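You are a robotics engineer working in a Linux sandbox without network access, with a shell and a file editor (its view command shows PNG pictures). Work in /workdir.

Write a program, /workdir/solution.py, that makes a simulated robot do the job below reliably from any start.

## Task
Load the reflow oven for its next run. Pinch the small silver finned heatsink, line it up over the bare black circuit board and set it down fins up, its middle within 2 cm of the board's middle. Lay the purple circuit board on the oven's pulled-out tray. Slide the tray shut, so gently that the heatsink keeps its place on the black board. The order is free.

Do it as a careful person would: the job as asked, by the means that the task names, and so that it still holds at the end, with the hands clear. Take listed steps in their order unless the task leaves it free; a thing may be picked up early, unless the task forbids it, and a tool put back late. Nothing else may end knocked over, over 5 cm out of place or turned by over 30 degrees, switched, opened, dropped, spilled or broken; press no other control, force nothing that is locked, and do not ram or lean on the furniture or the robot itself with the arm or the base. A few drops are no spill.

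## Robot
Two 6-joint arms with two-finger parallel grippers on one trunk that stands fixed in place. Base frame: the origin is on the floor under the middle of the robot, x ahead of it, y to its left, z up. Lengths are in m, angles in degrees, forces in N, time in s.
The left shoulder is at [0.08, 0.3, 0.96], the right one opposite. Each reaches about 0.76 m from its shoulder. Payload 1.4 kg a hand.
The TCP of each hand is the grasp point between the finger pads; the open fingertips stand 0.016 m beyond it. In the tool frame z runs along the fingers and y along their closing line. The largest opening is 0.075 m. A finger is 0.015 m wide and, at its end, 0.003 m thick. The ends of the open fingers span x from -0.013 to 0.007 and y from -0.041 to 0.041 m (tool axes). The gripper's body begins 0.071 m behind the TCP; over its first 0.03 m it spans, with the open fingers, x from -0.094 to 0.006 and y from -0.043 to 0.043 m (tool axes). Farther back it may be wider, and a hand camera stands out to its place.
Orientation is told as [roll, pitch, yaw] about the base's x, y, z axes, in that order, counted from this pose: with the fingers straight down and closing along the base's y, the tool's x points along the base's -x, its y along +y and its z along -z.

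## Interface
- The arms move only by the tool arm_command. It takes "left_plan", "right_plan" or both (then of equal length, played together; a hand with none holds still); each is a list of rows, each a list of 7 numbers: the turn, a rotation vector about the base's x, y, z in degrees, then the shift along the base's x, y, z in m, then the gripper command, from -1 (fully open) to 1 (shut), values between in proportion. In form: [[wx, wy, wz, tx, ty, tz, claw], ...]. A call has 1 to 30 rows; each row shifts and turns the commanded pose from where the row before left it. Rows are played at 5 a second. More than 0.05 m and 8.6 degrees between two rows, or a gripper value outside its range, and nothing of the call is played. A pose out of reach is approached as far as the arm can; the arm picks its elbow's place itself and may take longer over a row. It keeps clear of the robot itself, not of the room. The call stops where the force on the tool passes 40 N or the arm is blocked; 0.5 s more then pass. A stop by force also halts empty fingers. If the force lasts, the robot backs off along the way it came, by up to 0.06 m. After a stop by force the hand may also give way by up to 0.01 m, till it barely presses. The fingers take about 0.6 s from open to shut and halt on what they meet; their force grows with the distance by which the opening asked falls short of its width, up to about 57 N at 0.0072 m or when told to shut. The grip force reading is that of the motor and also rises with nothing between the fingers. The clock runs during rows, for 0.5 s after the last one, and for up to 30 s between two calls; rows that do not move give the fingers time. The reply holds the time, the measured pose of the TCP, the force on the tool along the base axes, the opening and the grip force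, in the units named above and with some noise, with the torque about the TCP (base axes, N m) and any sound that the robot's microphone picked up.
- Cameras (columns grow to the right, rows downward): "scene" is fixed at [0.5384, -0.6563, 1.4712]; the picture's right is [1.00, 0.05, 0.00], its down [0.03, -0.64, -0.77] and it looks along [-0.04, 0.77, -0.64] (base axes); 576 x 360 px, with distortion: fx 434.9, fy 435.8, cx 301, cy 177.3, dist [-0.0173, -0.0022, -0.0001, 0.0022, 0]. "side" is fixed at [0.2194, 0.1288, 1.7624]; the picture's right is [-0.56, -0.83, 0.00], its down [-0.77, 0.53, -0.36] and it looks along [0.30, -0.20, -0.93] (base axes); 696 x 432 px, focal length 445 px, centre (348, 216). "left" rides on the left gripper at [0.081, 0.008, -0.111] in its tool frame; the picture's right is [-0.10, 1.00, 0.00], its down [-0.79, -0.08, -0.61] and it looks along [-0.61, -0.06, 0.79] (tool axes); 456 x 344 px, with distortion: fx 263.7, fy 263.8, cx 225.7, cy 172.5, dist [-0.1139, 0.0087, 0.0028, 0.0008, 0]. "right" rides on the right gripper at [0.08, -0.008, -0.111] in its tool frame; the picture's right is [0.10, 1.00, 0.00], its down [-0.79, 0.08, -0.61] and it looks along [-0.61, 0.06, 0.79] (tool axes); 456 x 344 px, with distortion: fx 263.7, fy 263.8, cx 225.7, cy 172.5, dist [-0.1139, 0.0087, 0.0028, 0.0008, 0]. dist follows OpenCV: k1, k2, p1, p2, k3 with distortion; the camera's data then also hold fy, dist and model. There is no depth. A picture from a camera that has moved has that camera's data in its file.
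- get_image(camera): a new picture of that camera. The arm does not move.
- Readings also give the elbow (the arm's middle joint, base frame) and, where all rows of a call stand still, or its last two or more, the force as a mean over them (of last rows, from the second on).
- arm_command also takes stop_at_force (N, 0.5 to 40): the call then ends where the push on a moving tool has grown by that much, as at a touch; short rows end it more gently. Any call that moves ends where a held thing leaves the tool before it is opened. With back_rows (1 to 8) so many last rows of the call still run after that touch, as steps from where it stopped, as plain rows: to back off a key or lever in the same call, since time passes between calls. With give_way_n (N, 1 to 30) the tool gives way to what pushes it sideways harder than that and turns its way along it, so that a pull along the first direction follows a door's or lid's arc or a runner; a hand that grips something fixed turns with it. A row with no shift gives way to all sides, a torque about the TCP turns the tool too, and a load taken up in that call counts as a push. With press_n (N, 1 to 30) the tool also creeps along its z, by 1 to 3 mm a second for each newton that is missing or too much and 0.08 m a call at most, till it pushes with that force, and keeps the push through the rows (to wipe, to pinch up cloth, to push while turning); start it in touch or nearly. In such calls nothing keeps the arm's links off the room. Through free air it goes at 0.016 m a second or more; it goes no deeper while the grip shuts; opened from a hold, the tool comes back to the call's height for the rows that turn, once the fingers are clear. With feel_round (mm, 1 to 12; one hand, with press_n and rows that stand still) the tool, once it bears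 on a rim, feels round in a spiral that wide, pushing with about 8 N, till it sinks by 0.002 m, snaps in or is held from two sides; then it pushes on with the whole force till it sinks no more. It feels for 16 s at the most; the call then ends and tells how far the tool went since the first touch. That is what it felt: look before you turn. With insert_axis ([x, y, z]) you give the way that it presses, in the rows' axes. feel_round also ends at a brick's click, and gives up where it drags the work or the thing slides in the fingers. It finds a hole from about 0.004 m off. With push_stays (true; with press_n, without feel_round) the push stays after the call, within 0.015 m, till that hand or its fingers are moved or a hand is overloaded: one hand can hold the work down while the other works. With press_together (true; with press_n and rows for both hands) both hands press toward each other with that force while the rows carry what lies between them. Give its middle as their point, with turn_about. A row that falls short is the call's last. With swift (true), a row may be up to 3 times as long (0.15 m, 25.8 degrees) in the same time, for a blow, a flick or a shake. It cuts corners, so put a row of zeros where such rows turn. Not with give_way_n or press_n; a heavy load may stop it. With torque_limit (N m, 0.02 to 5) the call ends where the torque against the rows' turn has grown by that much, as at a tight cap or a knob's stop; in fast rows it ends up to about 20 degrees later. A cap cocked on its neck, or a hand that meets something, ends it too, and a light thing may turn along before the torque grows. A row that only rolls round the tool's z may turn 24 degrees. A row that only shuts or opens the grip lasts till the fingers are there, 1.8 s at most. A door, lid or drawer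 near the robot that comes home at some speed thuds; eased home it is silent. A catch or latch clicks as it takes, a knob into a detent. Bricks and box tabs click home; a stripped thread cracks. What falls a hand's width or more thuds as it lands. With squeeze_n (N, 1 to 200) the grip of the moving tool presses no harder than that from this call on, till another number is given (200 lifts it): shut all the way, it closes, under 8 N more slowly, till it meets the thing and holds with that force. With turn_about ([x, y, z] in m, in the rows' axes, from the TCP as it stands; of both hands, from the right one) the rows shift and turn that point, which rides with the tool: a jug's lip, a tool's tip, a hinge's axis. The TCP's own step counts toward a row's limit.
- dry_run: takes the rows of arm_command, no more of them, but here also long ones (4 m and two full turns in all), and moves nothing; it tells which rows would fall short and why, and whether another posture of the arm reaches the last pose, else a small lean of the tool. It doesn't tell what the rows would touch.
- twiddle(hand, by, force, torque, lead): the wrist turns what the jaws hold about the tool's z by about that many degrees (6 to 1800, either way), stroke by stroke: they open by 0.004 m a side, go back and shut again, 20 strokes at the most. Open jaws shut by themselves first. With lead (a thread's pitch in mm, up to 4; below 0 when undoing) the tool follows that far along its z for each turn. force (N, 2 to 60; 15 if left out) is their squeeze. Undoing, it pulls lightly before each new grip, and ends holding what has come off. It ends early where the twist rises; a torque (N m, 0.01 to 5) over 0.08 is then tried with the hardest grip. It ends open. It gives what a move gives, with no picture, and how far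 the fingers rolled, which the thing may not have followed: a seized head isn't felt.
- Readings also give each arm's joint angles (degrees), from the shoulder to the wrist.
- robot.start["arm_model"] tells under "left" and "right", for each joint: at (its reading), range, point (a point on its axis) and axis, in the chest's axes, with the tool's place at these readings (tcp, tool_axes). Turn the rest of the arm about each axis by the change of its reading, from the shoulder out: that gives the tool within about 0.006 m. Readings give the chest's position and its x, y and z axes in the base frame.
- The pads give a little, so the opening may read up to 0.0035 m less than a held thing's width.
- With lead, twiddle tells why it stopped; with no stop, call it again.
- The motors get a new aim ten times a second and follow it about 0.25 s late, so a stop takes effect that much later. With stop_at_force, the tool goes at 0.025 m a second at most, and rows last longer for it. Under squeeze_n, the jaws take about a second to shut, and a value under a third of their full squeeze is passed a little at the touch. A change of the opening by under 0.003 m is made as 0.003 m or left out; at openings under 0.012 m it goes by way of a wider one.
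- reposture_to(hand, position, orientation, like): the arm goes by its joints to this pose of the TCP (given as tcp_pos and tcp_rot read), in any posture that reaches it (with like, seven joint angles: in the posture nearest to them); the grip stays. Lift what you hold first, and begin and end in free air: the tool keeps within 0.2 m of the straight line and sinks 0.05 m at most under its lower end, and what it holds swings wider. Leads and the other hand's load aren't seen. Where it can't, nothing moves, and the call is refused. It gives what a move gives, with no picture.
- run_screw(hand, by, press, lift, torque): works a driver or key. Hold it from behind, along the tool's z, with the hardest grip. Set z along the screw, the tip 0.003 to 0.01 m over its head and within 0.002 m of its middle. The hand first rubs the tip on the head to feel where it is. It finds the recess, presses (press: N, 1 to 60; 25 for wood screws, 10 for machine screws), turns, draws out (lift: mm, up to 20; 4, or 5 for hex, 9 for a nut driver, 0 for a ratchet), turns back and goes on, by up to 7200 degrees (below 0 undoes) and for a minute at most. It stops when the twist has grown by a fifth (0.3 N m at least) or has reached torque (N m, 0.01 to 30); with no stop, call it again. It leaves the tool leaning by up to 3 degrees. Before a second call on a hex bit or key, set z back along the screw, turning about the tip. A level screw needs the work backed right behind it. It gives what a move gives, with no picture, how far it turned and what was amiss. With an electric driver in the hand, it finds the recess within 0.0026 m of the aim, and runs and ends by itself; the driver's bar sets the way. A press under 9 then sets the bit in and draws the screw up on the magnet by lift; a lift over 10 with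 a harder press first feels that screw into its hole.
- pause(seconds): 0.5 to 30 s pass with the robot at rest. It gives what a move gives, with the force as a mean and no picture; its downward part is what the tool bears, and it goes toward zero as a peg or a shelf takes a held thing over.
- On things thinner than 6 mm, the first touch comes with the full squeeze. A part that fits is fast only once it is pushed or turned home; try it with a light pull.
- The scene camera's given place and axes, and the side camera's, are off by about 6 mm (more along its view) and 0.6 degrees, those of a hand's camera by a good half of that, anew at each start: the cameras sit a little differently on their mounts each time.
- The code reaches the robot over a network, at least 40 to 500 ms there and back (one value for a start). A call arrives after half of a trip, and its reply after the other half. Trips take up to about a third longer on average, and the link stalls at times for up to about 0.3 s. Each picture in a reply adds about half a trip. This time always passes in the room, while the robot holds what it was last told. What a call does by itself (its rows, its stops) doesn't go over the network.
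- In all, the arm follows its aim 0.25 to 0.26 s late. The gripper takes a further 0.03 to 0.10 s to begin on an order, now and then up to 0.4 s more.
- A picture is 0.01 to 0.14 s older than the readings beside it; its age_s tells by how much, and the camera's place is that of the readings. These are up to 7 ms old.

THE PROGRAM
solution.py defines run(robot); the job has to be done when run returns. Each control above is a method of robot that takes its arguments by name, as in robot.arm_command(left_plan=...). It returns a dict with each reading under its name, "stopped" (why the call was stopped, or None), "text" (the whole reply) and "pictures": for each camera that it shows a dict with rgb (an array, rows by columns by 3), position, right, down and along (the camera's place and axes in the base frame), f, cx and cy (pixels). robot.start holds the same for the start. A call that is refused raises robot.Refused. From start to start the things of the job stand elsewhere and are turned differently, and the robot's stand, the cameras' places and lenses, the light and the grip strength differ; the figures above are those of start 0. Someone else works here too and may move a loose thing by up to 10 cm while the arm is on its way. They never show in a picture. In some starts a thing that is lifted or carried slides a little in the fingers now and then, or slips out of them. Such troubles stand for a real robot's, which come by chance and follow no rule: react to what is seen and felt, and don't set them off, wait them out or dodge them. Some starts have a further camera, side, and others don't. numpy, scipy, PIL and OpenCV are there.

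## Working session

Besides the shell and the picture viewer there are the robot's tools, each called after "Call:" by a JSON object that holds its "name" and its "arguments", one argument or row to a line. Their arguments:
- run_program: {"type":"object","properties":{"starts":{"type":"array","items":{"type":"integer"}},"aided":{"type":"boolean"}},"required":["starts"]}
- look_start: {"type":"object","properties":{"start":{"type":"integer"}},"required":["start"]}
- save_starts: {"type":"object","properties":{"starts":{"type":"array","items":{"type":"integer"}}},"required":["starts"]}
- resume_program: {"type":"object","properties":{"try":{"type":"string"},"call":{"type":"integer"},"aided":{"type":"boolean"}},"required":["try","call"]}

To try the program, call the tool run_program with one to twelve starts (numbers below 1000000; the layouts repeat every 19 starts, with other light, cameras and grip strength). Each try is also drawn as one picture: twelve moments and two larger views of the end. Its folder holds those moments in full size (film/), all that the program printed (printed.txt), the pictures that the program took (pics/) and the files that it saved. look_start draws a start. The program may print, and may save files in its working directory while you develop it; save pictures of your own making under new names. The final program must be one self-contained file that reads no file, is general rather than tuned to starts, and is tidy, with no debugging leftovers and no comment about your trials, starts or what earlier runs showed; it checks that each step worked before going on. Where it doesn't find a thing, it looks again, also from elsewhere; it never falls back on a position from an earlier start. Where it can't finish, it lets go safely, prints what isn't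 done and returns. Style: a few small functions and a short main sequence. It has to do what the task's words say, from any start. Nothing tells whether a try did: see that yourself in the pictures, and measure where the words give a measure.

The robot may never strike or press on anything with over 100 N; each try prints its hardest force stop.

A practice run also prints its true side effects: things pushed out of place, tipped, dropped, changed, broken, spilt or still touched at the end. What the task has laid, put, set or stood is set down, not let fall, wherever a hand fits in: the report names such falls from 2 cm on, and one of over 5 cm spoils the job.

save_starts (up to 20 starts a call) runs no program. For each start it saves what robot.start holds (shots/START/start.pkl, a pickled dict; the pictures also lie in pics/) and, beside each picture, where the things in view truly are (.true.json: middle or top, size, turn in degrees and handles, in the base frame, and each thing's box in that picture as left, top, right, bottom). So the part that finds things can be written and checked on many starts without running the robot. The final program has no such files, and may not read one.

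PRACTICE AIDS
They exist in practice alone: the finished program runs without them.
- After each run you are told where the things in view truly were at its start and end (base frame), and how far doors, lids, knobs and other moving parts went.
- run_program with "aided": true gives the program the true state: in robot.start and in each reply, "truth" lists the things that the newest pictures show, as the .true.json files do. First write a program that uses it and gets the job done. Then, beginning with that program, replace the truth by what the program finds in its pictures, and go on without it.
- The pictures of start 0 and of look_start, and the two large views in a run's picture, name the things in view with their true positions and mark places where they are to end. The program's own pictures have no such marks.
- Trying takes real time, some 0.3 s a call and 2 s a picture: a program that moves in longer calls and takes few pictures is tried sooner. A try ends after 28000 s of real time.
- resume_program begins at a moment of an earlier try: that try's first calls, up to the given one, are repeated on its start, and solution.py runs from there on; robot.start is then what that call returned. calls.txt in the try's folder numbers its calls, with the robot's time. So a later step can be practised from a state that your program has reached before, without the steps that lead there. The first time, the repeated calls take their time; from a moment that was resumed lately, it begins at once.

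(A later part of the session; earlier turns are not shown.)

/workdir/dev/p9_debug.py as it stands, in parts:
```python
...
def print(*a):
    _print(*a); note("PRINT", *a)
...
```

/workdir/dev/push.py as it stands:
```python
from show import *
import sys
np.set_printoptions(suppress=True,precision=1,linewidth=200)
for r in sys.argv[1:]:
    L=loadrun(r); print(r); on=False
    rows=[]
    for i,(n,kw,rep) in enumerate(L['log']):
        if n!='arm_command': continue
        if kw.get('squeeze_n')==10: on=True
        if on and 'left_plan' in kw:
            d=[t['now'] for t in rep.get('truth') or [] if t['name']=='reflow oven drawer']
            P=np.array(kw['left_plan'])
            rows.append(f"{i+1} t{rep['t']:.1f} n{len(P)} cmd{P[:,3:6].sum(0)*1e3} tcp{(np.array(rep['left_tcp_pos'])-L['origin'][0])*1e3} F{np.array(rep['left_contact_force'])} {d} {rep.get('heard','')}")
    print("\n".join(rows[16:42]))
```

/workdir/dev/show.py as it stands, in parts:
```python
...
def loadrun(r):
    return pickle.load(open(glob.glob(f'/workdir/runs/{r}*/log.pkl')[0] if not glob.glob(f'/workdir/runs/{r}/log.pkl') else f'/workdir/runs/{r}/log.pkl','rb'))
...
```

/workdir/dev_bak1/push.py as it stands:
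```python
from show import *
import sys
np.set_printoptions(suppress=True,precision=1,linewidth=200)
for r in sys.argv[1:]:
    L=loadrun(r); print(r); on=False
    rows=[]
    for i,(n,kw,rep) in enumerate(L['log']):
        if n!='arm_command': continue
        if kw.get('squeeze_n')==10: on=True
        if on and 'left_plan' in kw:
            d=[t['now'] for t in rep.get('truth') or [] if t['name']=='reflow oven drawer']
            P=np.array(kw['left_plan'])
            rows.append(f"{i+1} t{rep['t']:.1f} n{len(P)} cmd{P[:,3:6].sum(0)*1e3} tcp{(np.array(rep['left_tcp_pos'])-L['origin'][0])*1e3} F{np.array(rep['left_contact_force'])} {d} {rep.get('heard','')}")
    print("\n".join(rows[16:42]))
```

```bash
cd /workdir/dev && sed -i 's/rows\[16:42\]/rows[19:36]/' push.py && python push.py 007_start7 007_start0 | cut -c1-130; sed -n '/plan right/,/STOPPED/p' ../runs/007_start5/notes.txt | cut -c1-180
```

```text
007_start7
123 t198.0 n4 cmd[10.  -0.5  0.1] tcp[  5.  101.8 959.2] F[-13.2   2.8   3.8] [0.0552] 
124 t199.4 n4 cmd[10.  -0.6  0.4] tcp[ 15.8 101.4 959.4] F[-15.    4.    1.8] [0.0446] 
125 t200.9 n4 cmd[10.  -0.5  0.3] tcp[ 25.6 101.1 959.3] F[-12.1   2.7   2.8] [0.0346] 
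126 t202.3 n4 cmd[10.  -0.4  0.3] tcp[ 34.2 100.9 959.3] F[-13.4   3.5   2.6] [0.0258] 
127 t203.6 n3 cmd[ 8.4 -0.4  0.3] tcp[ 43.5 100.9 959.5] F[-13.3   3.2   2.4] [0.0168] 
128 t205.6 n7 cmd[ 3.  -0.4  0.2] tcp[ 47.3 100.9 959.3] F[-12.7   3.    2.3] [0.0129] 
129 t207.7 n7 cmd[ 3.  -0.4  0.3] tcp[ 49.8 100.8 959.5] F[-12.5   3.3   2.1] [0.0105] 
130 t209.7 n7 cmd[ 3.  -0.4  0.2] tcp[ 52.8 100.4 959.4] F[-12.7   3.5   2.7] [0.0073] 
131 t211.8 n7 cmd[ 3.  -0.2  0.3] tcp[ 56.4 100.1 959.5] F[-13.3   3.3   2.9] [0.0034] 
132 t213.8 n7 cmd[ 3.  -0.1  0.2] tcp[ 59.6  99.6 959.3] F[-12.3   2.7   2.7] [0.0004] thud
133 t215.8 n7 cmd[3.  0.2 0.3] tcp[ 60.5  99.7 959.1] F[-17.4   4.5   3.6] [-0.0] 
134 t217.8 n7 cmd[3.  0.1 0.4] tcp[ 60.9 100.7 958.9] F[-23.3   5.7   4.5] [-0.0] 
135 t219.9 n7 cmd[ 3.  -0.2  0.2] tcp[ 61.3 100.9 958.7] F[-25.9   6.7   6.2] [-0.0] 
136 t221.9 n7 cmd[ 3.  -0.2  0.3] tcp[ 61.7 101.  958.4] F[-30.1   6.9   6.2] [-0.0] 
137 t223.5 n7 cmd[ 3.  -0.2  0.3] tcp[ 59.7 101.2 958.4] F[0.8 0.1 0.7] [0.0] 
138 t225.3 n6 cmd[-40.    0.5   0. ] tcp[ 22.9 102.6 949.4] F[ 5.7 -1.3 -0.9] [0.0] 
139 t231.5 n27 cmd[-344.4  184.   109.6] tcp[-323.5  286.4 1066.2] F[-1.7 -0.3 -3.7] [0.0] 
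007_start0
131 t216.9 n4 cmd[10.   0.7  0.2] tcp[  8.5 108.6 942.5] F[-15.   4.   2.] [0.0619] 
132 t218.4 n4 cmd[10.   0.5  0.1] tcp[ 18.8 108.6 942.5] F[-13.5   2.7   1.4] [0.0517] 
133 t220.0 n4 cmd[10.   0.5  0.1] tcp[ 27.7 109.  942.6] F[-11.4   2.1   2.1] [0.0425] 
134 t221.5 n4 cmd[10.   0.3  0.1] tcp[ 36.8 108.4 942.5] F[-15.4   3.8   2. ] [0.0339] 
135 t223.0 n4 cmd[10.   0.5  0.1] tcp[ 46.8 108.4 942.7] F[-16.8   5.2   1.3] [0.0235] 
136 t224.4 n3 cmd[5.  0.5 0. ] tcp[ 52.5 108.5 942.6] F[-15.1   4.1   1.6] [0.0183] 
137 t226.5 n7 cmd[3.  0.5 0.1] tcp[ 55.5 108.6 942.7] F[-10.3   1.    3.5] [0.0153] 
138 t228.7 n7 cmd[3.  0.4 0. ] tcp[ 58.9 108.6 942.6] F[-15.4   2.6   1.8] [0.0116] 
139 t230.8 n7 cmd[3.  0.4 0.1] tcp[ 62.1 108.8 942.8] F[-14.9   3.5   1.9] [0.0088] 
140 t232.9 n7 cmd[ 3.   0.3 -0. ] tcp[ 65.  108.7 942.7] F[-15.   3.   2.] [0.0058] 
141 t235.1 n7 cmd[3.  0.4 0. ] tcp[ 68.  108.7 942.8] F[-15.6   3.6   1.4] [0.0025] 
142 t237.2 n7 cmd[ 3.   0.4 -0. ] tcp[ 69.8 108.6 942.9] F[-14.3   3.1   0.9] [0.001] 
143 t239.4 n7 cmd[ 3.   0.4 -0.1] tcp[ 71.1 108.8 942.9] F[-19.7   4.3   1.9] [-0.0] 
144 t241.5 n7 cmd[ 3.   0.3 -0.1] tcp[ 71.4 108.8 942.9] F[-25.2   5.1   3.5] [-0.0] 
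145 t243.6 n7 cmd[ 3.   0.1 -0. ] tcp[ 71.5 108.8 943. ] F[-27.6   6.2   2.9] [-0.0] 
146 t246.0 n8 cmd[ 3.   0.1 -0.1] tcp[ 71.9 108.3 942.7] F[-29.8   6.4   5.8] [-0.0] 
147 t247.1 n8 cmd[3.  0.2 0. ] tcp[ 68.6 110.5 940.9] F[-1.2 -0.3  0. ] [0.0] 
[56] plan right heatsink base head 270 [ 3.105  0.006 49.28   0.523 -0.007  0.    45.465  4.859 -5.073  0.199] cost 3.05 gaps 15 6
[58] travel right [ -27 -355  940][ 7 33  0] off [3 0 2][0 1 0]
[59]   reg True 127 / 231 chi9 [-10  -7   6] [0.1 0.6 0.4] sd [0.9 0.8 0.7]
[59]   measure heats True q1.00 dep36 d21 moved [ 1  0 -2] [-0.4  0.3] [   5 -350  850][95] true [   4 -350  861][-85]
[60] opening right 72 -> 72
[62] travel right [ -30 -354  913][ 8 49  0] off [ 0 -1  0][0 0 0]
[63]   reg True 143 / 249 chi4 [-4 -1  4] [ 0.4 -0.6  0.7] sd [1.1 0.9 0.6]
[63]   measure heats True q0.97 dep17 d18 moved [ 3  1 -2] [-0.2 -0.2] [   4 -350  850][94] true [   4 -350  861][-85]
[69] creep right (0, 0, -1) off [0 0 1][0 0 0] wound 1
[72] creep right (0, 0, -1) off [2 0 1][0 0 0] wound 0
[72] lower right [ -10 -352  873][ 7 49  0] off [2 0 0][0 0 0]
[73] opening right 0 -> 49
[77] creep right (0, 0, 1) off [-5  1  1][ 0 -2  1] wound 0
[80] travel right [-17 -31 980][33 40  0] off [-1  0 -1][0 0 0]
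[81]   reg True 187 / 314 chi0 [-1  0 -2] [ 0.1  0.2 -0.8] sd [0.3 1.4 0.5]
[81]   measure black True q0.96 dep31 d23 moved [ 0  3 -4] [-0.7 -0.6] [ 44  -8 886][157] true [ 43  -6 887][158]
[85] travel right [ 21 -24 950][45 54 -6] off [16  9 33][ 0  5 -3]
[86]   reg True 154 / 267 chi15 [-7  2 11] [-0.  -0.1  1.4] sd [0.9 2.3 0.5]
[86]   measure black False q0.59 dep32 d18 moved [ 21 -15   1] [-0.5 -3.8] [ 44  -8 886][157] true [ 71  -6 887][158]
[88]   search black 2 views [ 70  -5 886][160] q0.41 next0.24 true [ 71  -6 887][158]
[91] STOPPED stopped in row 2 (right hand): the force on the tool passed its limit at 41 N (the readings are from after the stop); the commanded pose is now the measured one
[146] plan right heatsink base head 270 [-5.544  0.009 51.198  0.188 -0.003 -0.002 -8.846  4.789  0.906  0.049] cost 4.04 gaps 15 3
[148] travel left [-312  374 1050][ 0 20  0] off [ 0  0 -1][0 0 0]
[150] travel right [ -17 -359  939][ 0 32  0] off [0 0 1][0 0 0]
[151]   reg True 110 / 216 chi1 [-2 -6 -2] [-0.4 -0.5  0.5] sd [1.  1.4 0.8]
[151]   measure heats True q1.00 dep35 d20 moved [ 1 -1 -2] [-0.1  0.7] [  14 -358  850][96] true [  14 -358  861][-84]
[152] opening right 72 -> 72
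[154] travel right [ -10 -358  912][ 1 51  0] off [ 0 -1  0][0 0 0]
[155]   reg True 126 / 215 chi2 [-3  1  4] [ 0.2 -0.7  0.1] sd [1.1 1.  0.6]
[155]   measure heats True q0.97 dep16 d17 moved [ 1 -1 -1] [-0.1  0.1] [  14 -357  850][96] true [  14 -358  861][-84]
[163] creep right (0, 0, -1) off [ 2  0 -1][0 0 0] wound 0
[165] creep right (0, 0, -1) off [-1  0 -4][0 0 0] wound 0
[165] lower right [  -3 -358  872][ 0 51  0] off [-1  0 -5][0 0 0]
[166] opening right 0 -> 50
[170] creep right (0, 0, 1) off [-4  1  1][ 0 -2  0] wound 0
[173] travel right [ -1 -22 983][ 2 45  0] off [0 0 4][0 0 0]
[174]   reg True 207 / 437 chi4 [-3  1 -6] [ 0.7 -2.5 -0.1] sd [0.6 1.7 0.3]
[174]   measure black False q0.35 dep23 d23 moved [  8   5 -18] [ 3.2 -2.7] [ 82  -7 886][156] true [ 83  -6 887][158]
[176]   search black 2 views [ 82  -6 886][158] q0.45 next0.19 true [ 83  -6 887][158]
[178] travel right [ -2 -53 990][21 45  0] off [ 0  1 -2][ 0 -1  0]
[179]   reg True 165 / 346 chi3 [-2  5  1] [-0.4  0.7  0. ] sd [0.5 0.8 0.5]
[179]   measure black True q0.90 dep28 d26 moved [ 0  1 -5] [-1.5 -2.3] [ 82  -7 886][157] true [ 83  -6 887][158]
[181] travel right [ 62  -6 949][-5 56  2] off [-2 -1 -1][0 0 0]
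[182]   reg True 145 / 285 chi5 [0 0 7] [ 0.2  1.5 -0.6] sd [1.1 1.5 0.3]
[182]   measure black True q0.98 dep22 d17 moved [ 3 -4 -4] [-0.5 -0.1] [ 81  -4 886][156] true [ 83  -6 887][158]
[190] creep right (0, 0, -1) off [ 0  1 33][1 1 0] wound 17
[191] lower right [ 61  -4 909][-5 56  2] off [-1  0 37][0 0 0]
[191] PRINT Looking again: the heatsink met something on its way down.
[195] travel right [ -10 -358  912][ 0 51  0] off [-2 -1  0][0 0 0]
[203] creep right (0, 0, -1) off [0 0 0][0 0 0] wound 0
[208] creep right (0, 0, -1) off [0 0 8][0 1 0] wound 7
[209] lower right [  -3 -358  872][ 0 51  0] off [ 0  0 -7][0 1 0]
[210] opening right 70 -> 70
[214] creep right (0, 0, 1) off [-1  0  4][ 0 -1  0] wound 0
[216] opening right 75 -> 75
[219] travel right [-310 -286 1050][ 0 20  0] off [-1  1  1][0 0 0]
[220]   reg True 161 / 331 chi4 [7 0 2] [ 0.6  1.9 -1.2] sd [1.1 2.2 2.4]
[221]   reg True 153 / 324 chi3 [11 -1  5] [-0.9  0.3 -0.6] sd [1.1 2.5 1.9]
[223]   search purpl 4 views [ 14  75 886][-136] q0.53 next0.24 true [ 15  75 893][-135]
[223]   search purpl 4 views [ 71 326 850][0] q0.12 next0.12 true [ 15  75 893][-135]
[223]   search heats 4 views [ -72 -147  886][89] q0.36 next0.33 true [  17 -362  861][-84]
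[223]   search heats 4 views [  15 -362  850][97] q0.67 next0.40 true [  17 -362  861][-84]
[223]   search black 4 views [ 83  -6 886][158] q0.41 next0.20 true [ 84  -6 887][158]
[224] travel right [-100  -85 1058][13 30  0] off [-1 -2  1][0 0 0]
[225]   reg True 184 / 469 chi2 [-2  2 -6] [0.9 0.1 0.2] sd [0.7 1.5 1.1]
[225]   search black 1 views [ 90  -6 886][159] q0.44 next0.30 true [ 84  -6 887][158]
[227] travel right [-310 -286 1050][ 0 20  0] off [-1  0 -1][0 0 0]
[229] travel left [ -65  152 1028][-56  36   0] off [0 0 0][0 0 0]
[230]   reg True 169 / 459 chi3 [-6  0  0] [-0.3 -1.7  1.2] sd [0.7 0.6 0.7]
[230]   search black 1 views [ 86  -8 886][157] q0.47 next0.30 true [ 84  -6 887][158]
[230] plan right heatsink base head 270 [ 4.362  0.009 48.963  0.083 -0.006 -0.001 -7.561  7.051 -0.165  0.047] cost 4.28 gaps 16 3
[232] travel left [-312  374 1050][ 0 20  0] off [0 1 0][0 0 0]
[234] travel right [ -16 -363  941][ 8 33  0] off [0 1 3][0 0 0]
[235]   reg True 125 / 230 chi1 [-5 -3  3] [-1.   0.3  0.1] sd [0.9 0.9 0.8]
[235]   measure heats True q1.00 dep36 d21 moved [ 0  0 -2] [0.  0.8] [  16 -362  850][96] true [  17 -362  861][-84]
[236] opening right 72 -> 72
[238] travel right [  -3 -365  913][11 49  0] off [-2  1 -1][0 0 0]
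[239]   reg True 145 / 262 chi3 [-3 -1  4] [ 0.6 -0.5  0.7] sd [1.  0.9 0.5]
[239]   measure heats True q0.99 dep18 d17 moved [ 2  1 -2] [ 0.1 -0. ] [  16 -362  850][95] true [  17 -362  861][-84]
[247] creep right (0, 0, -1) off [0 0 1][0 0 0] wound 0
[249] creep right (0, 0, -1) off [1 1 1][0 0 0] wound 1
[249] lower right [   0 -365  873][10 49  0] off [1 1 0][0 0 0]
[250] opening right 0 -> 49
[254] creep right (0, 0, 1) off [-4  1  0][ 0 -2  1] wound 0
[257] travel right [  3 -51 992][22 43  0] off [ 1 -1  3][0 0 0]
[258]   reg True 166 / 322 chi2 [-2  6  2] [ 0.3  0.4 -1.2] sd [1.  1.  0.9]
[258]   measure black True q0.92 dep30 d26 moved [ 4 -1 -6] [-1.   0.6] [ 84  -6 886][156] true [ 84  -6 887][158]
[259] travel right [ 62  -5 949][-7 56  2] off [-3  1  1][ 1 -1  0]
[260]   reg True 135 / 311 chi2 [-3  3  3] [0.2 0.9 0.2] sd [0.7 1.5 0.4]
[260]   measure black True q0.98 dep21 d17 moved [ 5 -4 -4] [-0.4  0.6] [ 82  -3 886][156] true [ 84  -6 887][158]
[268] creep right (0, 0, -1) off [ 0  1 33][1 1 0] wound 18
[269] lower right [ 60  -2 909][-7 56  2] off [-2  0 38][0 0 0]
[269] PRINT Looking again: the heatsink met something on its way down.
[274] travel right [  -4 -366  913][10 49  0] off [ 0 -1  0][0 0 0]
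[282] creep right (0, 0, -1) off [ 7 -1 18][ 0  2 -1] wound 19
[283] lower right [   0 -365  873][10 49  0] off [ 3  0 25][0 1 0]
[283] PRINT While putting it back: the heatsink met something on its way down.
[288] creep right (0, 0, -1) off [  5  -1 118][ 0  2 -1] wound 18
[289] opening right 69 -> 69
[295] creep right (0, 0, 1) off [-1  0  3][0 0 0] wound 0
[296] opening right 75 -> 75
[298] travel right [-310 -286 1050][ 0 20  0] off [-1  1  3][0 0 0]
[299]   reg True 162 / 327 chi3 [5 1 0] [ 0.4  1.7 -1.1] sd [1.2 2.3 2.6]
[300]   reg True 159 / 330 chi3 [12  0  4] [-1.  -0.2 -1. ] sd [1.  2.6 1.8]
[302]   search purpl 4 views [ 14  75 886][-136] q0.50 next0.22 true [ 15  75 893][-135]
[302]   search purpl 4 views [-31 326 850][0] q0.13 next0.12 true [ 15  75 893][-135]
[302]   search heats 4 views [ -73 -148  886][89] q0.37 next0.32 true [  10 -374  870][-85]
[302]   search heats 4 views [  14 -387  850][89] q0.47 next0.38 true [  10 -374  870][-85]
[302]   search black 4 views [ 83  -6 886][158] q0.40 next0.17 true [ 84  -6 887][158]
[304] travel left [ -75   14 1018][-49  41   0] off [ 1 -1  0][0 0 0]
[305]   reg True 186 / 471 chi4 [-7  2  2] [-1.7 -1.5  1.4] sd [0.5 1.2 0.6]
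[305]   search black 1 views [ 91  -5 886][154] q0.31 next0.23 true [ 84  -6 887][158]
[307] travel left [ -71  157 1029][-54  38   0] off [ 0  0 -2][0 0 0]
[308]   reg True 160 / 458 chi4 [-2 -4 -3] [ 1.2 -0.8 -0.6] sd [0.7 0.7 0.7]
[308]   search black 1 views [ 87  -9 886][155] q0.45 next0.26 true [ 84  -6 887][158]
[308] plan right heatsink base head 270 [-6.925  0.007 52.386  0.367 -0.008 -0.001 -6.386  3.476  1.144  0.029] cost 4.47 gaps 13 4
[310] travel left [-312  374 1050][ 0 20  0] off [0 0 1][0 0 0]
[312] travel right [ -17 -382  941][-8 32  0] off [0 1 0][0 0 0]
[313]   reg True 89 / 167 chi4 [-7 -4 -4] [-0.4 -1.   0.4] sd [1.  1.2 1. ]
[313]   measure heats True q0.69 dep30 d19 moved [  9  -3 -19] [ 0.1 -0.8] [  18 -377  850][93] true [  10 -374  870][-85]
[314] opening right 72 -> 72
[316] travel right [ -12 -374  912][-4 52  0] off [ 0 -1 -1][0 0 0]
[317]   reg True 114 / 203 chi26 [-4  0 17] [ 0.4  0.6 -0.1] sd [1.1 1.1 0.7]
[317]   measure heats False q0.62 dep15 d17 moved [ 10 -13 -17] [1.9 1.2] [  18 -377  850][93] true [  10 -374  870][-85]
[322] creep right (0, 0, -1) off [-4  1 -2][ 0 -1  0] wound 0
[324] creep right (0, 0, -1) off [1 0 0][0 0 0] wound 0
[324] lower right [   3 -375  872][-4 52  0] off [ 1  0 -1][0 0 0]
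[325] opening right 0 -> 51
[329] creep right (0, 0, 1) off [-3  1  1][ 0 -1  0] wound 0
[332] travel right [  4 -53 992][20 44  0] off [1 0 3][0 0 0]
[333]   reg True 172 / 321 chi4 [-4  9  0] [ 0.6  0.6 -0.8] sd [0.9 1.  0.8]
[333]   measure black True q0.91 dep29 d26 moved [ 4 -1 -6] [-1.1 -0.3] [ 85  -7 886][156] true [ 84  -6 887][158]
[334] travel right [ 62  -6 949][-7 56  1] off [ 0 -1  0][ 0 -1  0]
[335]   reg True 148 / 297 chi2 [-3  3  4] [0.3 0.8 0. ] sd [0.7 1.3 0.3]
[335]   measure black True q0.97 dep21 d17 moved [ 5 -4 -4] [-0.4  0.5] [ 83  -4 886][157] true [ 84  -6 887][158]
[342] creep right (0, 0, -1) off [-1  1 30][0 1 0] wound 17
[343] lower right [ 60  -3 909][-7 56  1] off [-2  0 33][ 0  0 -1]
[343] PRINT Looking again: the heatsink met something on its way down.
[343] PRINT While putting it back: no clear way for the right hand.
[348] creep right (0, 0, -1) off [  2   0 121][0 1 1] wound 21
[349] opening right 71 -> 71
[353] creep right (0, 0, 1) off [  0   0 -30][ 0 -1  0] wound 43
[354] opening right 75 -> 75
[356] travel right [-310 -286 1050][ 0 20  0] off [0 0 0][0 0 0]
[357]   reg True 158 / 328 chi6 [9 1 0] [ 0.5  2.3 -0.9] sd [1.1 2.2 2.4]
[358]   reg True 156 / 326 chi4 [11  1  4] [-1.  -0.  -0.7] sd [1.  2.5 1.8]
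[360]   search purpl 4 views [ 15  76 886][-135] q0.53 next0.24 true [ 16  75 893][-135]
[360]   search purpl 4 views [ 73 326 850][0] q0.12 next0.12 true [ 16  75 893][-135]
[360]   search heats 4 views [ -72 -146  886][88] q0.37 next0.25 true [101  26 899][-143]
[360]   search heats 4 views [-56 311 850][14] q0.40 next0.33 true [101  26 899][-143]
[362] travel right [-152 -407  971][-8 27  0] off [ 0 -2  0][0 0 0]
[363]   reg True 91 / 163 chi3 [-6 -4  0] [-0.6 -0.2 -0.2] sd [1.6 2.5 1.5]
[363]   search heats 1 views [  83 -147  886][120] q0.10 next0.03 true [101  26 899][-143]
[363]   search heats 1 views [  26 -440  850][80] q0.35 next0.31 true [101  26 899][-143]
[365] travel right [-156 -265  975][10 27  0] off [1 0 0][0 0 0]
[366]   reg True 101 / 268 chi1 [-1  1 -1] [0.7 0.5 0.2] sd [1.1 1.3 1.1]
[366]   search heats 1 views [  78 -146  886][108] q0.14 next0.13 true [101  26 899][-143]
[366]   search heats 1 views [  25 -435  850][73] q0.34 next0.26 true [101  26 899][-143]
[368] travel right [ -37 -170 1012][62 43  0] off [ 0 -1  1][0 0 0]
[369]   reg True 166 / 397 chi0 [-1  2  0] [-0.2  0.4  0.2] sd [1.1 0.6 0.6]
[369]   search heats 1 views [-86  59 886][89] q0.44 next0.39 true [101  26 899][-143]
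[369]   search heats 1 views [101 307 850][73] q0.40 next0.32 true [101  26 899][-143]
[370] travel right [-231  -45  972][38 27  0] off [ 2  1 -3][1 0 1]
[371]   reg True 114 / 307 chi4 [ 0  4 -5] [ 1.9 -0.   0.3] sd [0.6 1.7 1. ]
[371]   search heats 1 views [-98 104 886][34] q0.07 next0.04 true [101  26 899][-143]
[371]   search heats 1 views [-194   92  850][89] q0.17 next0.17 true [101  26 899][-143]
[372] travel right [-310 -286 1050][ 0 20  0] off [-2  1  0][ 0  0 -1]
[374] travel left [ -64  154 1030][-56  36   0] off [ 1 -1  0][0 0 0]
[375]   reg True 178 / 469 chi1 [-1 -2  3] [-0.6 -0.7  1.3] sd [0.6 0.6 0.6]
[375]   search heats 1 views [-19 -95 886][88] q0.52 next0.45 true [101  26 899][-143]
[375]   search heats 1 views [ -92 -557  850][96] q0.32 next0.30 true [101  26 899][-143]
[375]   search black 4 views [ 84  -6 886][157] q0.37 next0.20 true [ 85  -6 887][158]
[377] travel left [-312  374 1050][ 0 20  0] off [0 0 2][0 0 0]
[379] travel right [ -30 -100  980][33 34  0] off [2 3 1][0 1 0]
[380]   reg True 174 / 344 chi2 [-6 -3  2] [-0.9 -1.  -0.3] sd [0.4 0.8 0.6]
[380]   search black 1 views [ 86   1 886][160] q0.37 next0.26 true [ 85  -6 887][158]
[382] travel right [-310 -286 1050][ 0 20  0] off [-1  1 -1][0 0 0]
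[384] travel left [ -66  155 1031][-55  37   0] off [ 1 -1  1][0 0 0]
[385]   reg True 172 / 460 chi0 [-1  0  0] [-0.  -0.1 -0. ] sd [0.6 0.6 0.7]
[385]   search black 1 views [ 90 -11 886][155] q0.41 next0.30 true [ 85  -6 887][158]
[385] PRINT Looking again: the black board is nowhere to be seen.
[387] travel left [-312  374 1050][ 0 20  0] off [-1  1  2][0 1 0]
[388]   reg True 154 / 323 chi2 [0 6 1] [ 1.   0.9 -0.9] sd [1.1 2.  2.2]
[389]   reg True 156 / 323 chi10 [14 -1  4] [-1.   0.3 -0.3] sd [1.  2.1 1.8]
[391]   search purpl 4 views [ 15  75 886][-136] q0.53 next0.24 true [ 16  75 893][-135]
[391]   search purpl 4 views [ 71 326 850][0] q0.12 next0.12 true [ 16  75 893][-135]
[391]   search heats 4 views [ -72 -146  886][88] q0.37 next0.25 true [101  26 899][-143]
[391]   search heats 4 views [-56 313 850][179] q0.47 next0.39 true [101  26 899][-143]
[391]   search black 4 views [ 84  -6 886][157] q0.37 next0.29 true [ 85  -6 887][158]
[393] travel right [ -79 -191 1043][49 36  0] off [1 0 1][0 0 0]
[394]   reg True 170 / 486 chi3 [-7  1 -1] [0.1 0.4 0.1] sd [0.8 0.8 1. ]
[394]   search black 1 views [ 88  -3 886][157] q0.36 next0.31 true [ 85  -6 887][158]
[396] travel right [-310 -286 1050][ 0 20  0] off [-2  0 -2][0 0 0]
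[398] travel left [-111  115 1069][-27  32   0] off [-1 -1  2][0 0 0]
[399]   reg True 196 / 468 chi4 [-2 -4 -2] [-1.6 -1.8  0.5] sd [0.8 1.1 1.3]
[399]   search black 1 views [ 93  -9 886][157] q0.40 next0.27 true [ 85  -6 887][158]
[399] PRINT Looking again: the black board is nowhere to be seen.
[401] travel left [-312  374 1050][ 0 20  0] off [-1 -2 -2][-1 -1  0]
[402]   reg True 165 / 325 chi3 [ 4  1 -1] [ 1.1  1.6 -0.9] sd [1.2 2.2 2.5]
[403]   reg True 160 / 312 chi3 [ 7 -2  2] [-0.1 -0.3 -0. ] sd [1.  2.1 1.7]
[405]   search purpl 4 views [ 15  76 886][-136] q0.54 next0.24 true [ 16  75 893][-135]
[405]   search purpl 4 views [ 26 326 850][0] q0.12 next0.12 true [ 16  75 893][-135]
[405]   search heats 4 views [ -72 -146  886][88] q0.37 next0.24 true [101  26 899][-143]
[405]   search heats 4 views [-55 309 850][18] q0.39 next0.34 true [101  26 899][-143]
[407] travel left [-151  273  975][-22  27   0] off [-1  1 -2][0 0 0]
[408]   reg True 100 / 243 chi4 [-4  3  4] [-0.6 -0.5  1.1] sd [0.8 1.4 1.3]
[408]   search heats 1 views [-30 147 886][130] q0.26 next0.18 true [101  26 899][-143]
[408]   search heats 1 views [-54 315 850][4] q0.52 next0.39 true [101  26 899][-143]
[408]   search black 4 views [ 84  -6 886][157] q0.37 next0.29 true [ 85  -6 887][158]
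[410] travel left [-312  374 1050][ 0 20  0] off [1 1 1][0 0 0]
[412] travel right [ -93  -23 1027][-14  36   0] off [ 0 -1  0][0 0 0]
[413]   reg True 187 / 491 chi6 [ 6  7 -5] [ 0.6  1.4 -0.2] sd [0.9 2.1 0.9]
[413]   search black 1 views [  4 -83 886][8] q0.18 next0.18 true [ 85  -6 887][158]
[414] travel right [ -36   -9 1003][49 37  0] off [-1  1  1][ 0  1 -1]
[415]   reg True 149 / 415 chi8 [-10   7   2] [-0.3  0.4  1. ] sd [0.4 1.1 0.8]
[415]   search black 1 views [ 66  -6 886][119] q0.33 next0.28 true [ 85  -6 887][158]
[415] PRINT Looking again: the black board is nowhere to be seen.
[417] travel right [-310 -286 1050][ 0 20  0] off [ 1 -1 -1][0 0 0]
[418]   reg True 164 / 326 chi2 [3 1 0] [ 1.   0.6 -0.8] sd [1.  2.1 2.1]
[419]   reg True 161 / 327 chi5 [ 1 -6  5] [-1.2 -2.2 -1.3] sd [1.1 2.5 1.8]
[421]   search purpl 4 views [ 15  75 886][-135] q0.53 next0.24 true [ 16  75 893][-135]
[421]   search purpl 4 views [ 27 326 850][0] q0.12 next0.12 true [ 16  75 893][-135]
[421]   search heats 4 views [ -72 -146  886][88] q0.37 next0.25 true [101  26 899][-143]
[421]   search heats 4 views [-56 314 850][0] q0.48 next0.41 true [101  26 899][-143]
[421]   search black 4 views [ 84  -6 886][157] q0.37 next0.29 true [ 85  -6 887][158]
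[423] travel right [ -96  -64 1058][-1 30  0] off [1 1 0][0 0 0]
[424]   reg True 172 / 442 chi3 [-4  2 -3] [ 0.6  1.4 -0.7] sd [0.6 1.1 0.8]
[424]   search black 1 views [ 88  -3 886][156] q0.44 next0.31 true [ 85  -6 887][158]
[426] travel right [-310 -286 1050][ 0 20  0] off [-1  0  0][0 0 0]
[428] travel left [ -27  171 1009][-66  45   0] off [0 0 0][0 0 0]
[429]   reg True 157 / 358 chi1 [ 0 -2 -3] [-0.6 -1.5  0.7] sd [1.  0.8 0.6]
[429]   search black 1 views [ 91  -8 886][156] q0.37 next0.29 true [ 85  -6 887][158]
[429] PRINT Looking again: the black board is nowhere to be seen.
[431] travel left [-312  374 1050][ 0 20  0] off [0 0 1][0 0 0]
[432]   reg True 170 / 324 chi2 [1 5 1] [ 0.5  1.4 -0.9] sd [1.2 2.1 2.4]
[433]   reg True 154 / 300 chi5 [ 6 -7  1] [-0.2 -1.   1. ] sd [1.1 2.2 1.8]
[435]   search purpl 4 views [ 15  76 886][-136] q0.54 next0.24 true [ 16  75 893][-135]
[435]   search purpl 4 views [ -2 326 850][0] q0.12 next0.12 true [ 16  75 893][-135]
[435]   search heats 4 views [ -72 -147  886][88] q0.37 next0.24 true [101  26 899][-143]
[435]   search heats 4 views [-56 315 850][4] q0.50 next0.42 true [101  26 899][-143]
[435]   search black 4 views [ 84  -6 886][157] q0.37 next0.30 true [ 85  -6 887][158]
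[437] travel left [ -53   44 1019][-64  45   0] off [-1  0  1][0 0 0]
[438]   reg True 190 / 450 chi8 [ -9 -10  -1] [-1.2 -2.4  1.2] sd [0.5 1.1 0.5]
[438]   search black 1 views [ 88  -9 886][154] q0.49 next0.20 true [ 85  -6 887][158]
[438] PRINT Looking again: no hand can get at the heatsink.
[440] travel left [-312  374 1050][ 0 20  0] off [0 1 0][0 0 0]
[441]   reg True 161 / 327 chi6 [9 1 0] [ 1.2  2.4 -1.3] sd [1.1 2.3 2.5]
[442]   reg True 165 / 301 chi0 [ 0 -2 -1] [0.1 0.  0.1] sd [0.9 1.7 1.5]
[444]   search purpl 4 views [ 15  75 886][-135] q0.54 next0.24 true [ 16  75 893][-135]
[444]   search purpl 4 views [ 73 325 850][0] q0.13 next0.12 true [ 16  75 893][-135]
[444]   search heats 4 views [ -72 -147  886][87] q0.37 next0.24 true [101  26 899][-143]
[444]   search heats 4 views [-55 305 850][7] q0.39 next0.34 true [101  26 899][-143]
[446] travel left [-151  271  975][-20  27   0] off [1 0 0][0 0 0]
[447]   reg True 95 / 245 chi4 [-4  5  5] [-0.7 -0.5  1.1] sd [0.8 1.3 1.3]
[447]   search heats 1 views [-29 145 886][134] q0.20 next0.11 true [101  26 899][-143]
[447]   search heats 1 views [-54 316 850][4] q0.51 next0.38 true [101  26 899][-143]
[447]   search black 4 views [ 84  -6 886][158] q0.37 next0.20 true [ 85  -6 887][158]
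[449] travel left [ -43   43 1011][-59  46   0] off [ 2 -1  1][0 0 0]
[450]   reg True 158 / 387 chi1 [ 0 -1 -3] [-0.7 -0.9  0.3] sd [0.6 1.7 0.7]
[450]   search black 1 views [ 92  -5 886][156] q0.45 next0.23 true [ 85  -6 887][158]
[450] PRINT Looking again: no hand can get at the heatsink.
[452] travel left [-312  374 1050][ 0 20  0] off [0 1 1][0 0 0]
[453]   reg True 168 / 325 chi3 [3 4 0] [ 1.5  1.4 -1.2] sd [1.  2.3 2.2]
[454]   reg True 166 / 301 chi0 [ 0 -1  0] [ 0.1 -0.   0.1] sd [0.9 1.6 1.5]
[456]   search purpl 4 views [ 15  76 886][-136] q0.53 next0.24 true [ 16  75 893][-135]
[456]   search purpl 4 views [-31 326 850][0] q0.13 next0.12 true [ 16  75 893][-135]
[456]   search heats 4 views [ -72 -147  886][88] q0.37 next0.25 true [101  26 899][-143]
[456]   search heats 4 views [-56 315 850][2] q0.49 next0.41 true [101  26 899][-143]
[456]   search black 4 views [ 84  -6 886][158] q0.37 next0.30 true [ 85  -6 887][158]
[458] travel left [ -48   45 1017][-63  46   0] off [ 0 -1  0][0 0 0]
[459]   reg True 183 / 421 chi8 [-10  -7  -1] [-1.1 -2.8  1.1] sd [0.5 1.3 0.5]
[459]   search black 1 views [ 91  -9 886][155] q0.46 next0.21 true [ 85  -6 887][158]
[459] PRINT Looking again: no hand can get at the heatsink.
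[461] travel left [-312  374 1050][ 0 20  0] off [0 0 0][0 0 0]
[461] PRINT Not done.
[461] END heats true [101  26 899][-143] black true [ 85  -6 887][158] purpl true [ 16  75 893][-135]
[461] PRINT calls 461 cpu 116
```

```bash
cd /workdir/dev && sed -n '/plan left/,/nowhere/p' ../runs/007_start13/notes.txt | cut -c1-180 | grep -v "  reg" | head -28; for s in 2 3; do sed -n '/plan left/,/PRINT/p' ../runs/007_start$s/notes.txt | cut -c1-180 | head -16; done
```

```text
[7] plan left purple board free head 0 [ 7.287  0.008 29.741  0.205 -0.013  0.089 -1.147 -0.713  0.023  0.291] cost 1.17 gaps 15 15
[9] travel left [-42 248 939][-48  33   0] off [1 0 0][0 0 0]
[10]   measure purpl True q0.96 dep32 d22 moved [ 0  0 -2] [-0.3 -0.9] [-36 191 850][-59] true [-36 192 857][-59]
[11] opening left 32 -> 32
[12] travel left [-34 226 911][-52  30   0] off [ 0 -1  1][0 0 0]
[13]   measure purpl True q0.97 dep37 d19 moved [ 0 -1 -2] [ 0.3 -0.2] [-36 191 850][-59] true [-36 192 857][-59]
[14] creep left (0, 0, -1) off [-4  2 -1][ 0 -1 -1] wound 0
[16] creep left (0, 0, -1) off [0 1 1][0 0 0] wound 0
[16] lower left [-29 219 871][-52  30   0] off [0 1 0][0 0 0]
[17] opening left 0 -> 10
[19] creep left (0, 0, 1) off [-1  0  7][0 0 0] wound 0
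[22] STOPPED stopped in row 10 (left hand): the held thing left the tool; the commanded pose is now the measured one
[22] PRINT Looking again: the left arm was stopped: stopped in row 10 (left hand): the held thing left the tool; the commanded pose is now the measured one.
[22] PRINT While putting it back: the purple board slipped out of the fingers.
[23] opening left 20 -> 20
[27] !! left hand out of reach, approached as far as the arm can row 1 (row 1: the arm can't take that pose from this posture; short by 0.004 m and 0.0 degrees)
[27] creep left (0, 0, 1) off [-1  0  0][0 0 0] wound 4
[28] opening left 75 -> 75
[30] travel left [-353  282 1050][ 0 20  0] off [-1  1 -1][0 0 0]
[34]   search purpl 4 views [-33 139 886][8] q0.24 next0.19 true [-45 152 892][7]
[34]   search purpl 4 views [-37 155 850][8] q0.24 next0.18 true [-45 152 892][7]
[36] travel left [-153  266  975][-17  27   0] off [ 2 -1  1][0 0 0]
[37]   search purpl 1 views [ 43 144 886][126] q0.12 next0.11 true [-45 152 892][7]
[37]   search purpl 1 views [-198  133  850][-123] q0.09 next0.07 true [-45 152 892][7]
[38] travel left [ -82  119 1028][-41  37   0] off [-1  2  2][0 0 0]
[39]   search purpl 1 views [-11 120 886][22] q0.27 next0.17 true [-45 152 892][7]
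[39]   search purpl 1 views [-118 -412  850][-111] q0.14 next0.11 true [-45 152 892][7]
[41] travel left [-157  428  962][-3 32  0] off [ 1  0 -1][0 0 0]
[9] plan left purple board free head 270 [ -2.659   0.004  50.089   0.488   0.028  -0.078 -69.077   0.247   2.62    0.797] cost 2.15 gaps 11 10
[11] travel left [-185  263  935][18 32  0] off [ 0  0 -1][0 0 0]
[12]   reg True 110 / 242 chi4 [-2 -3 -1] [-1.2 -1.3 -0.6] sd [0.7 0.9 1. ]
[12]   measure purpl True q0.80 dep39 d22 moved [-7  3  9] [-3.1  1.2] [-149  261  850][109] true [-153  262  857][112]
[13] opening left 32 -> 32
[14] travel left [-164  217  909][17 50  0] off [0 0 2][0 0 0]
[15]   reg True 98 / 181 chi9 [-1 -2  7] [ 2.1  0.7 -0.8] sd [1.5 0.8 0.5]
[15]   measure purpl False q0.46 dep23 d19 moved [ 19 -45   0] [ 2.  -3.3] [-149  261  850][109] true [-133  322  857][111]
[19] creep left (0, 0, -1) off [-2  0  1][0 0 0] wound 0
[21] creep left (0, 0, -1) off [ 1 -1  0][0 0 0] wound 0
[21] lower left [-145  223  869][17 50  0] off [ 1 -1 -1][0 0 0]
[22] opening left 0 -> 0
[22] PRINT Looking again: the fingers closed to 0.000 m, not on the purple board.
[35] plan left purple board free head 180 [ 7.921  0.    18.576  0.428 -0.044  0.109  0.404  5.179 -3.862  0.165] cost 1.99 gaps 16 15
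[37] travel left [-172  330  934][-61  21   0] off [1 0 0][0 0 0]
[38]   reg True 59 / 103 chi5 [-10  -2   1] [0.1 0.7 0.4] sd [0.7 3.6 2.9]
[9] plan left purple board free head 0 [-4.14   0.002 16.723  0.727 -0.02   0.109 -0.188  5.805 -1.053  0.184] cost 1.61 gaps 16 16
[11] travel left [-172  259  933][-50  20   0] off [ 0 -1  1][0 0 0]
[12]   reg True 95 / 171 chi5 [-7 -7  1] [-0.9  0.5  0.6] sd [1.4 1.2 1.4]
[12]   measure purpl True q0.98 dep49 d22 moved [-3  4  8] [-2.9  0.7] [-155  238  850][-47] true [-157  238  857][-47]
[13] opening left 32 -> 32
[15] travel left [-166  286  911][-51  17   0] off [0 1 0][0 0 0]
[16]   reg True 120 / 207 chi7 [-4 -6  2] [ 0.6 -0.9 -0.4] sd [0.5 0.9 1.7]
[16]   measure purpl False q0.38 dep45 d19 moved [  9 -20 -12] [-0.5 -2.3] [-155  238  850][-47] true [-79 231 857][-61]
[23] creep left (0, 0, -1) off [2 0 1][0 0 0] wound 5
[25] creep left (0, 0, -1) off [ 0  0 -1][0 0 0] wound 0
[25] lower left [-148  264  871][-51  17   0] off [ 0  0 -2][0 0 0]
[26] opening left 0 -> 0
[26] PRINT Looking again: the fingers closed to 0.001 m, not on the purple board.
[38] plan left purple board free head 0 [-4.168  0.009 25.665  0.539 -0.019  0.109 -0.836 -1.962 -0.85   0.   ] cost 1.68 gaps 16 16
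[40] travel left [-83 266 935][-69  28   0] off [ 0 -1  0][0 0 0]
[41]   reg True 144 / 241 chi3 [-7 -2  4] [ 0.9 -0.2  0.1] sd [0.8 0.7 0.9]
```

```bash
cd /workdir/dev && python show.py 007_start13:33,39 007_start5:81,86 && python - <<'E'
from show import *
np.set_printoptions(suppress=True,precision=1,linewidth=200)
for r,rg in (('007_start13',range(18,24)),('007_start5',range(80,86))):
    L=loadrun(r); s='left' if '13' in r else 'right'
    for i in rg:
        n,kw,rep=L['log'][i]
        if n!='arm_command': continue
        P=np.array(kw[s+'_plan']); d=[(t.get('now'),t.get('tilt'),np.round((np.array(t['centre'])-L['origin'][0])*1e3)) for t in rep.get('truth') or [] if t['name'] in(('lighting board',) if s=='left' else ('reflow oven drawer',))]
        print(i+1,len(P),P[:,3:6].sum(0)*1e3,P[:,:3].sum(0),'tcp',(np.array(rep[s+'_tcp_pos'])-L['origin'][0])*1e3,np.array(rep[s+'_tcp_rot']),'F',np.array(rep[s+'_contact_force']),d,rep.get('heard',''))
        if i==81: print(np.cumsum(P[:,:6],0)*[1,1,1,1e3,1e3,1e3])
E
```

```text
19 2 [ 0.8 -0.   5.5] [-0.  -0.2 -0. ] tcp [-28.2 213.4 883.6] [ -1.3 -29.3 -47.9] F [-4.9 -0.5 -2.6] [(None, 0, array([-32., 188., 872.]))] 
20 5 [-4.1  5.1 32. ] [0. 0. 0.] tcp [-34.7 218.4 901.4] [ -2.  -27.5 -47.7] F [-7.4 -2.4 -5.9] [(None, 3, array([-39., 191., 888.]))] 
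21 12 [  6.9 -99.   43.3] [-8.  -7.1  5.1] tcp [-41.8 187.6 908.4] [  1.5 -26.4 -38.6] F [-1.2  8.7 -7.3] [(None, 11, array([-42., 169., 889.]))] 
22 10 [ 14.  -68.2  36.3] [-10.4  -6.5  -5.9] tcp [-12.   55.3 983.5] [ -1.7 -48.2 -47. ] F [-6.5  1.3 -2. ] [(None, 89, array([-41., 150., 892.]))] 
23 3 [0. 0. 0.] [0. 0. 0.] tcp [-10.8  55.4 984.3] [ -1.7 -48.5 -47. ] F [ 0.1 -1.   1. ] [(None, 89, array([-41., 150., 892.]))] 
24 3 [ 0.  0. 12.] [0. 0. 0.] tcp [  -9.8   55.2 1001.1] [ -1.  -49.1 -47.5] F [-8.5  0.3 -2. ] [(None, 89, array([-41., 150., 892.]))] 
82 11 [ 39.4   4.3 -25.1] [  4.9 -14.7  13.4] tcp [ 10.6 -25.4 971.3] [ -9.6 -51.7  52.2] F [-0.2  2.6 10.6] [(0.2, None, array([-46.,  -6., 899.]))] 
[[ -0.3  -1.4   0.8   3.4   3.5  -0.5]
 [ -0.6  -2.8   1.7   6.8   7.1  -1. ]
 [ -0.   -4.2   3.5  12.    7.1  -2.8]
 [  0.6  -5.6   5.3  17.1   7.1  -4.5]
 [  1.2  -6.9   7.1  22.3   7.1  -6.3]
 [  2.   -8.3   8.9  27.5   7.1  -8.1]
 [  2.7  -9.6  10.7  32.7   7.2  -9.9]
 [  3.4 -11.3  11.6  34.9   6.2 -15. ]
 [  4.2 -13.   12.5  37.2   5.2 -20. ]
 [  4.9 -14.7  13.4  39.4   4.3 -25.1]
 [  4.9 -14.7  13.4  39.4   4.3 -25.1]]
83 4 [  6.9  -6.6 -24.3] [-0.8 -0.2  1.7] tcp [ 10.5 -24.8 970. ] [ -8.8 -52.   52.2] F [-3.   4.6 19. ] [(0.1997, None, array([-46.,  -6., 899.]))] 
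84 4 [  7.   -7.2 -23. ] [-1.4 -0.4  1.1] tcp [ 19.  -24.1 973.8] [-11.1 -53.7  54.6] F [-12.3   3.5  20.3] [(0.1904, None, array([-37.,  -6., 899.]))] 
85 4 [ -1.5  -7.9 -26.8] [-1.9  1.7  0.5] tcp [ 33.6 -23.  979.9] [-17.4 -55.8  60.7] F [-11.8   4.5  24.3] [(0.1724, None, array([-18.,  -6., 899.]))] 
```

View /workdir/view/a.png

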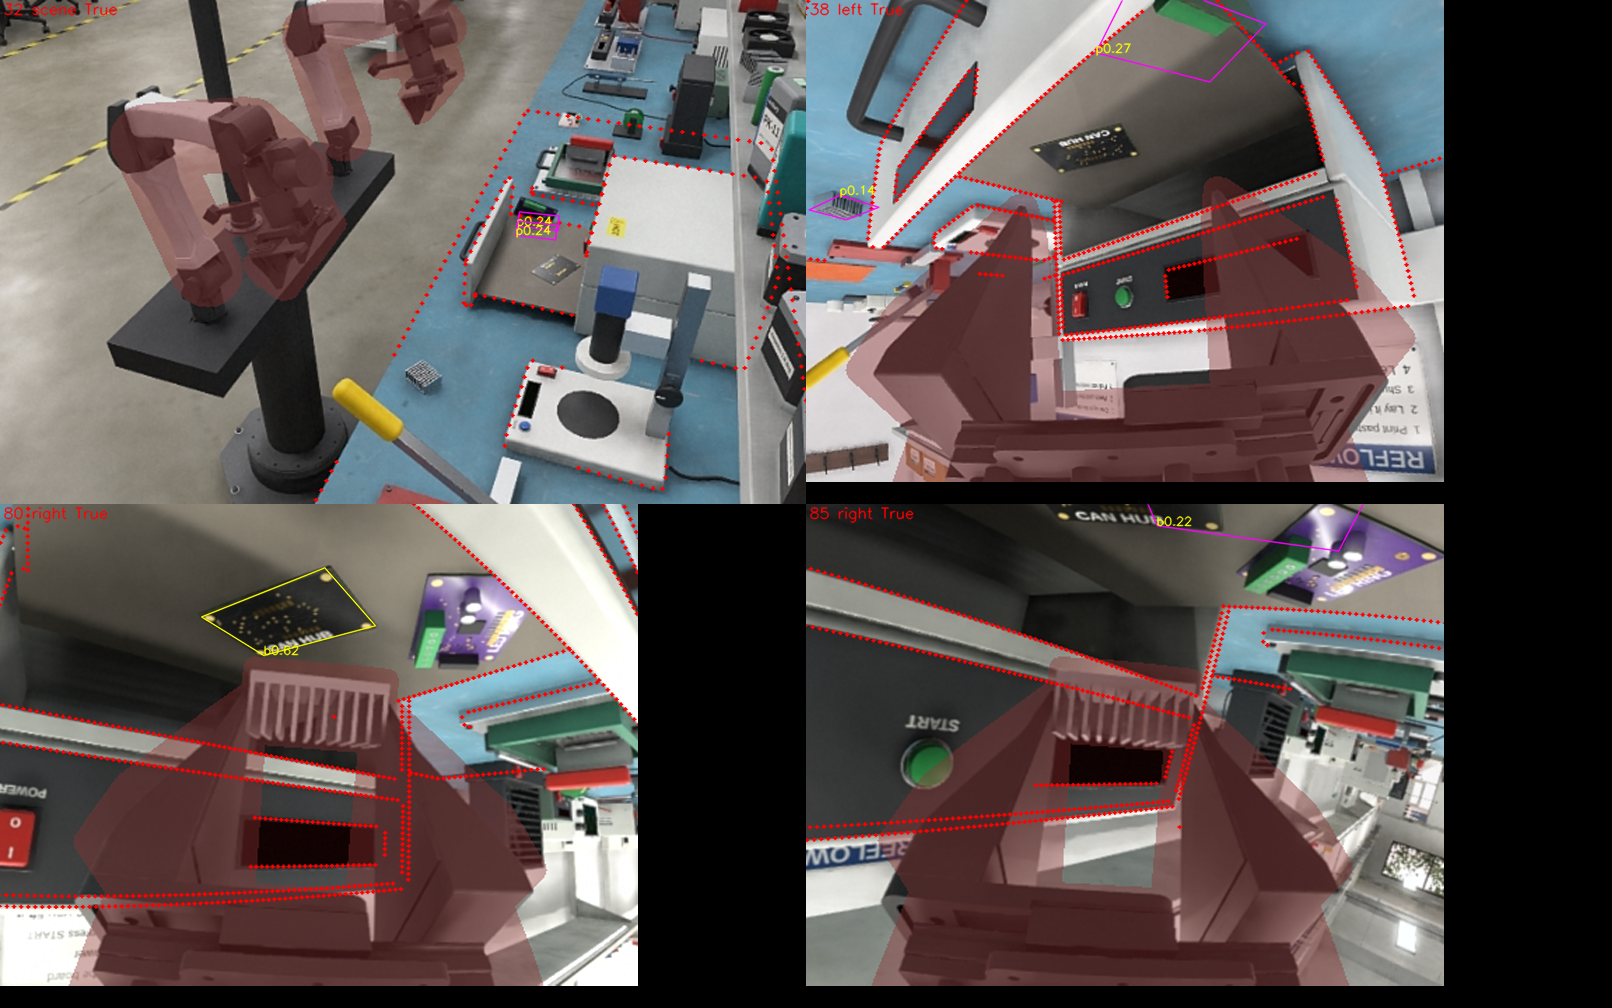

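```bash
cd /workdir/dev && python - <<'E'
from show import *
np.set_printoptions(suppress=True,precision=1,linewidth=200)
S=[];S2=[];A=[]
for p in sorted(glob.glob('/workdir/runs/00[567]*')):
    r=os.path.basename(p)
    if r in('007_start5',): continue
    L=loadrun(r); last=L['log'][0][2]; prev=None; push=False
    for i,(n,kw,rep) in enumerate(L['log']):
        if n!='arm_command': continue
        if kw.get('squeeze_n')==10: break
        s='left' if 'left_plan' in kw else 'right'; P=np.array(kw[s+'_plan']); c=P[:,3:6].sum(0); m=np.array(rep[s+'_tcp_pos'])-last[s+'_tcp_pos']; last=rep
        if np.linalg.norm(c)>.03 and not rep['stopped']: S.append((c-m)*1e3); prev=c-m
        elif prev is not None and np.linalg.norm(c)>0 and np.linalg.norm(c-prev)<.002: prev=prev+(c-m); S2.append(prev*1e3); prev=None
        else: prev=None
for X in (S,S2):
    X=np.array(X); print(len(X),np.percentile(np.linalg.norm(X,axis=1),[50,75,90,97,99,100]),np.percentile(X,[3,97],axis=0))
E
```

```text
392 [ 5.6  7.9 12.3 17.7 30.1 84.2] [[ -4.4  -5.1 -12.3]
 [  4.5   5.   14.2]]
227 [ 6.8  9.  12.6 17.6 22.1 39.7] [[ -4.5  -5.3 -14. ]
 [  3.9   5.2  11.6]]
```

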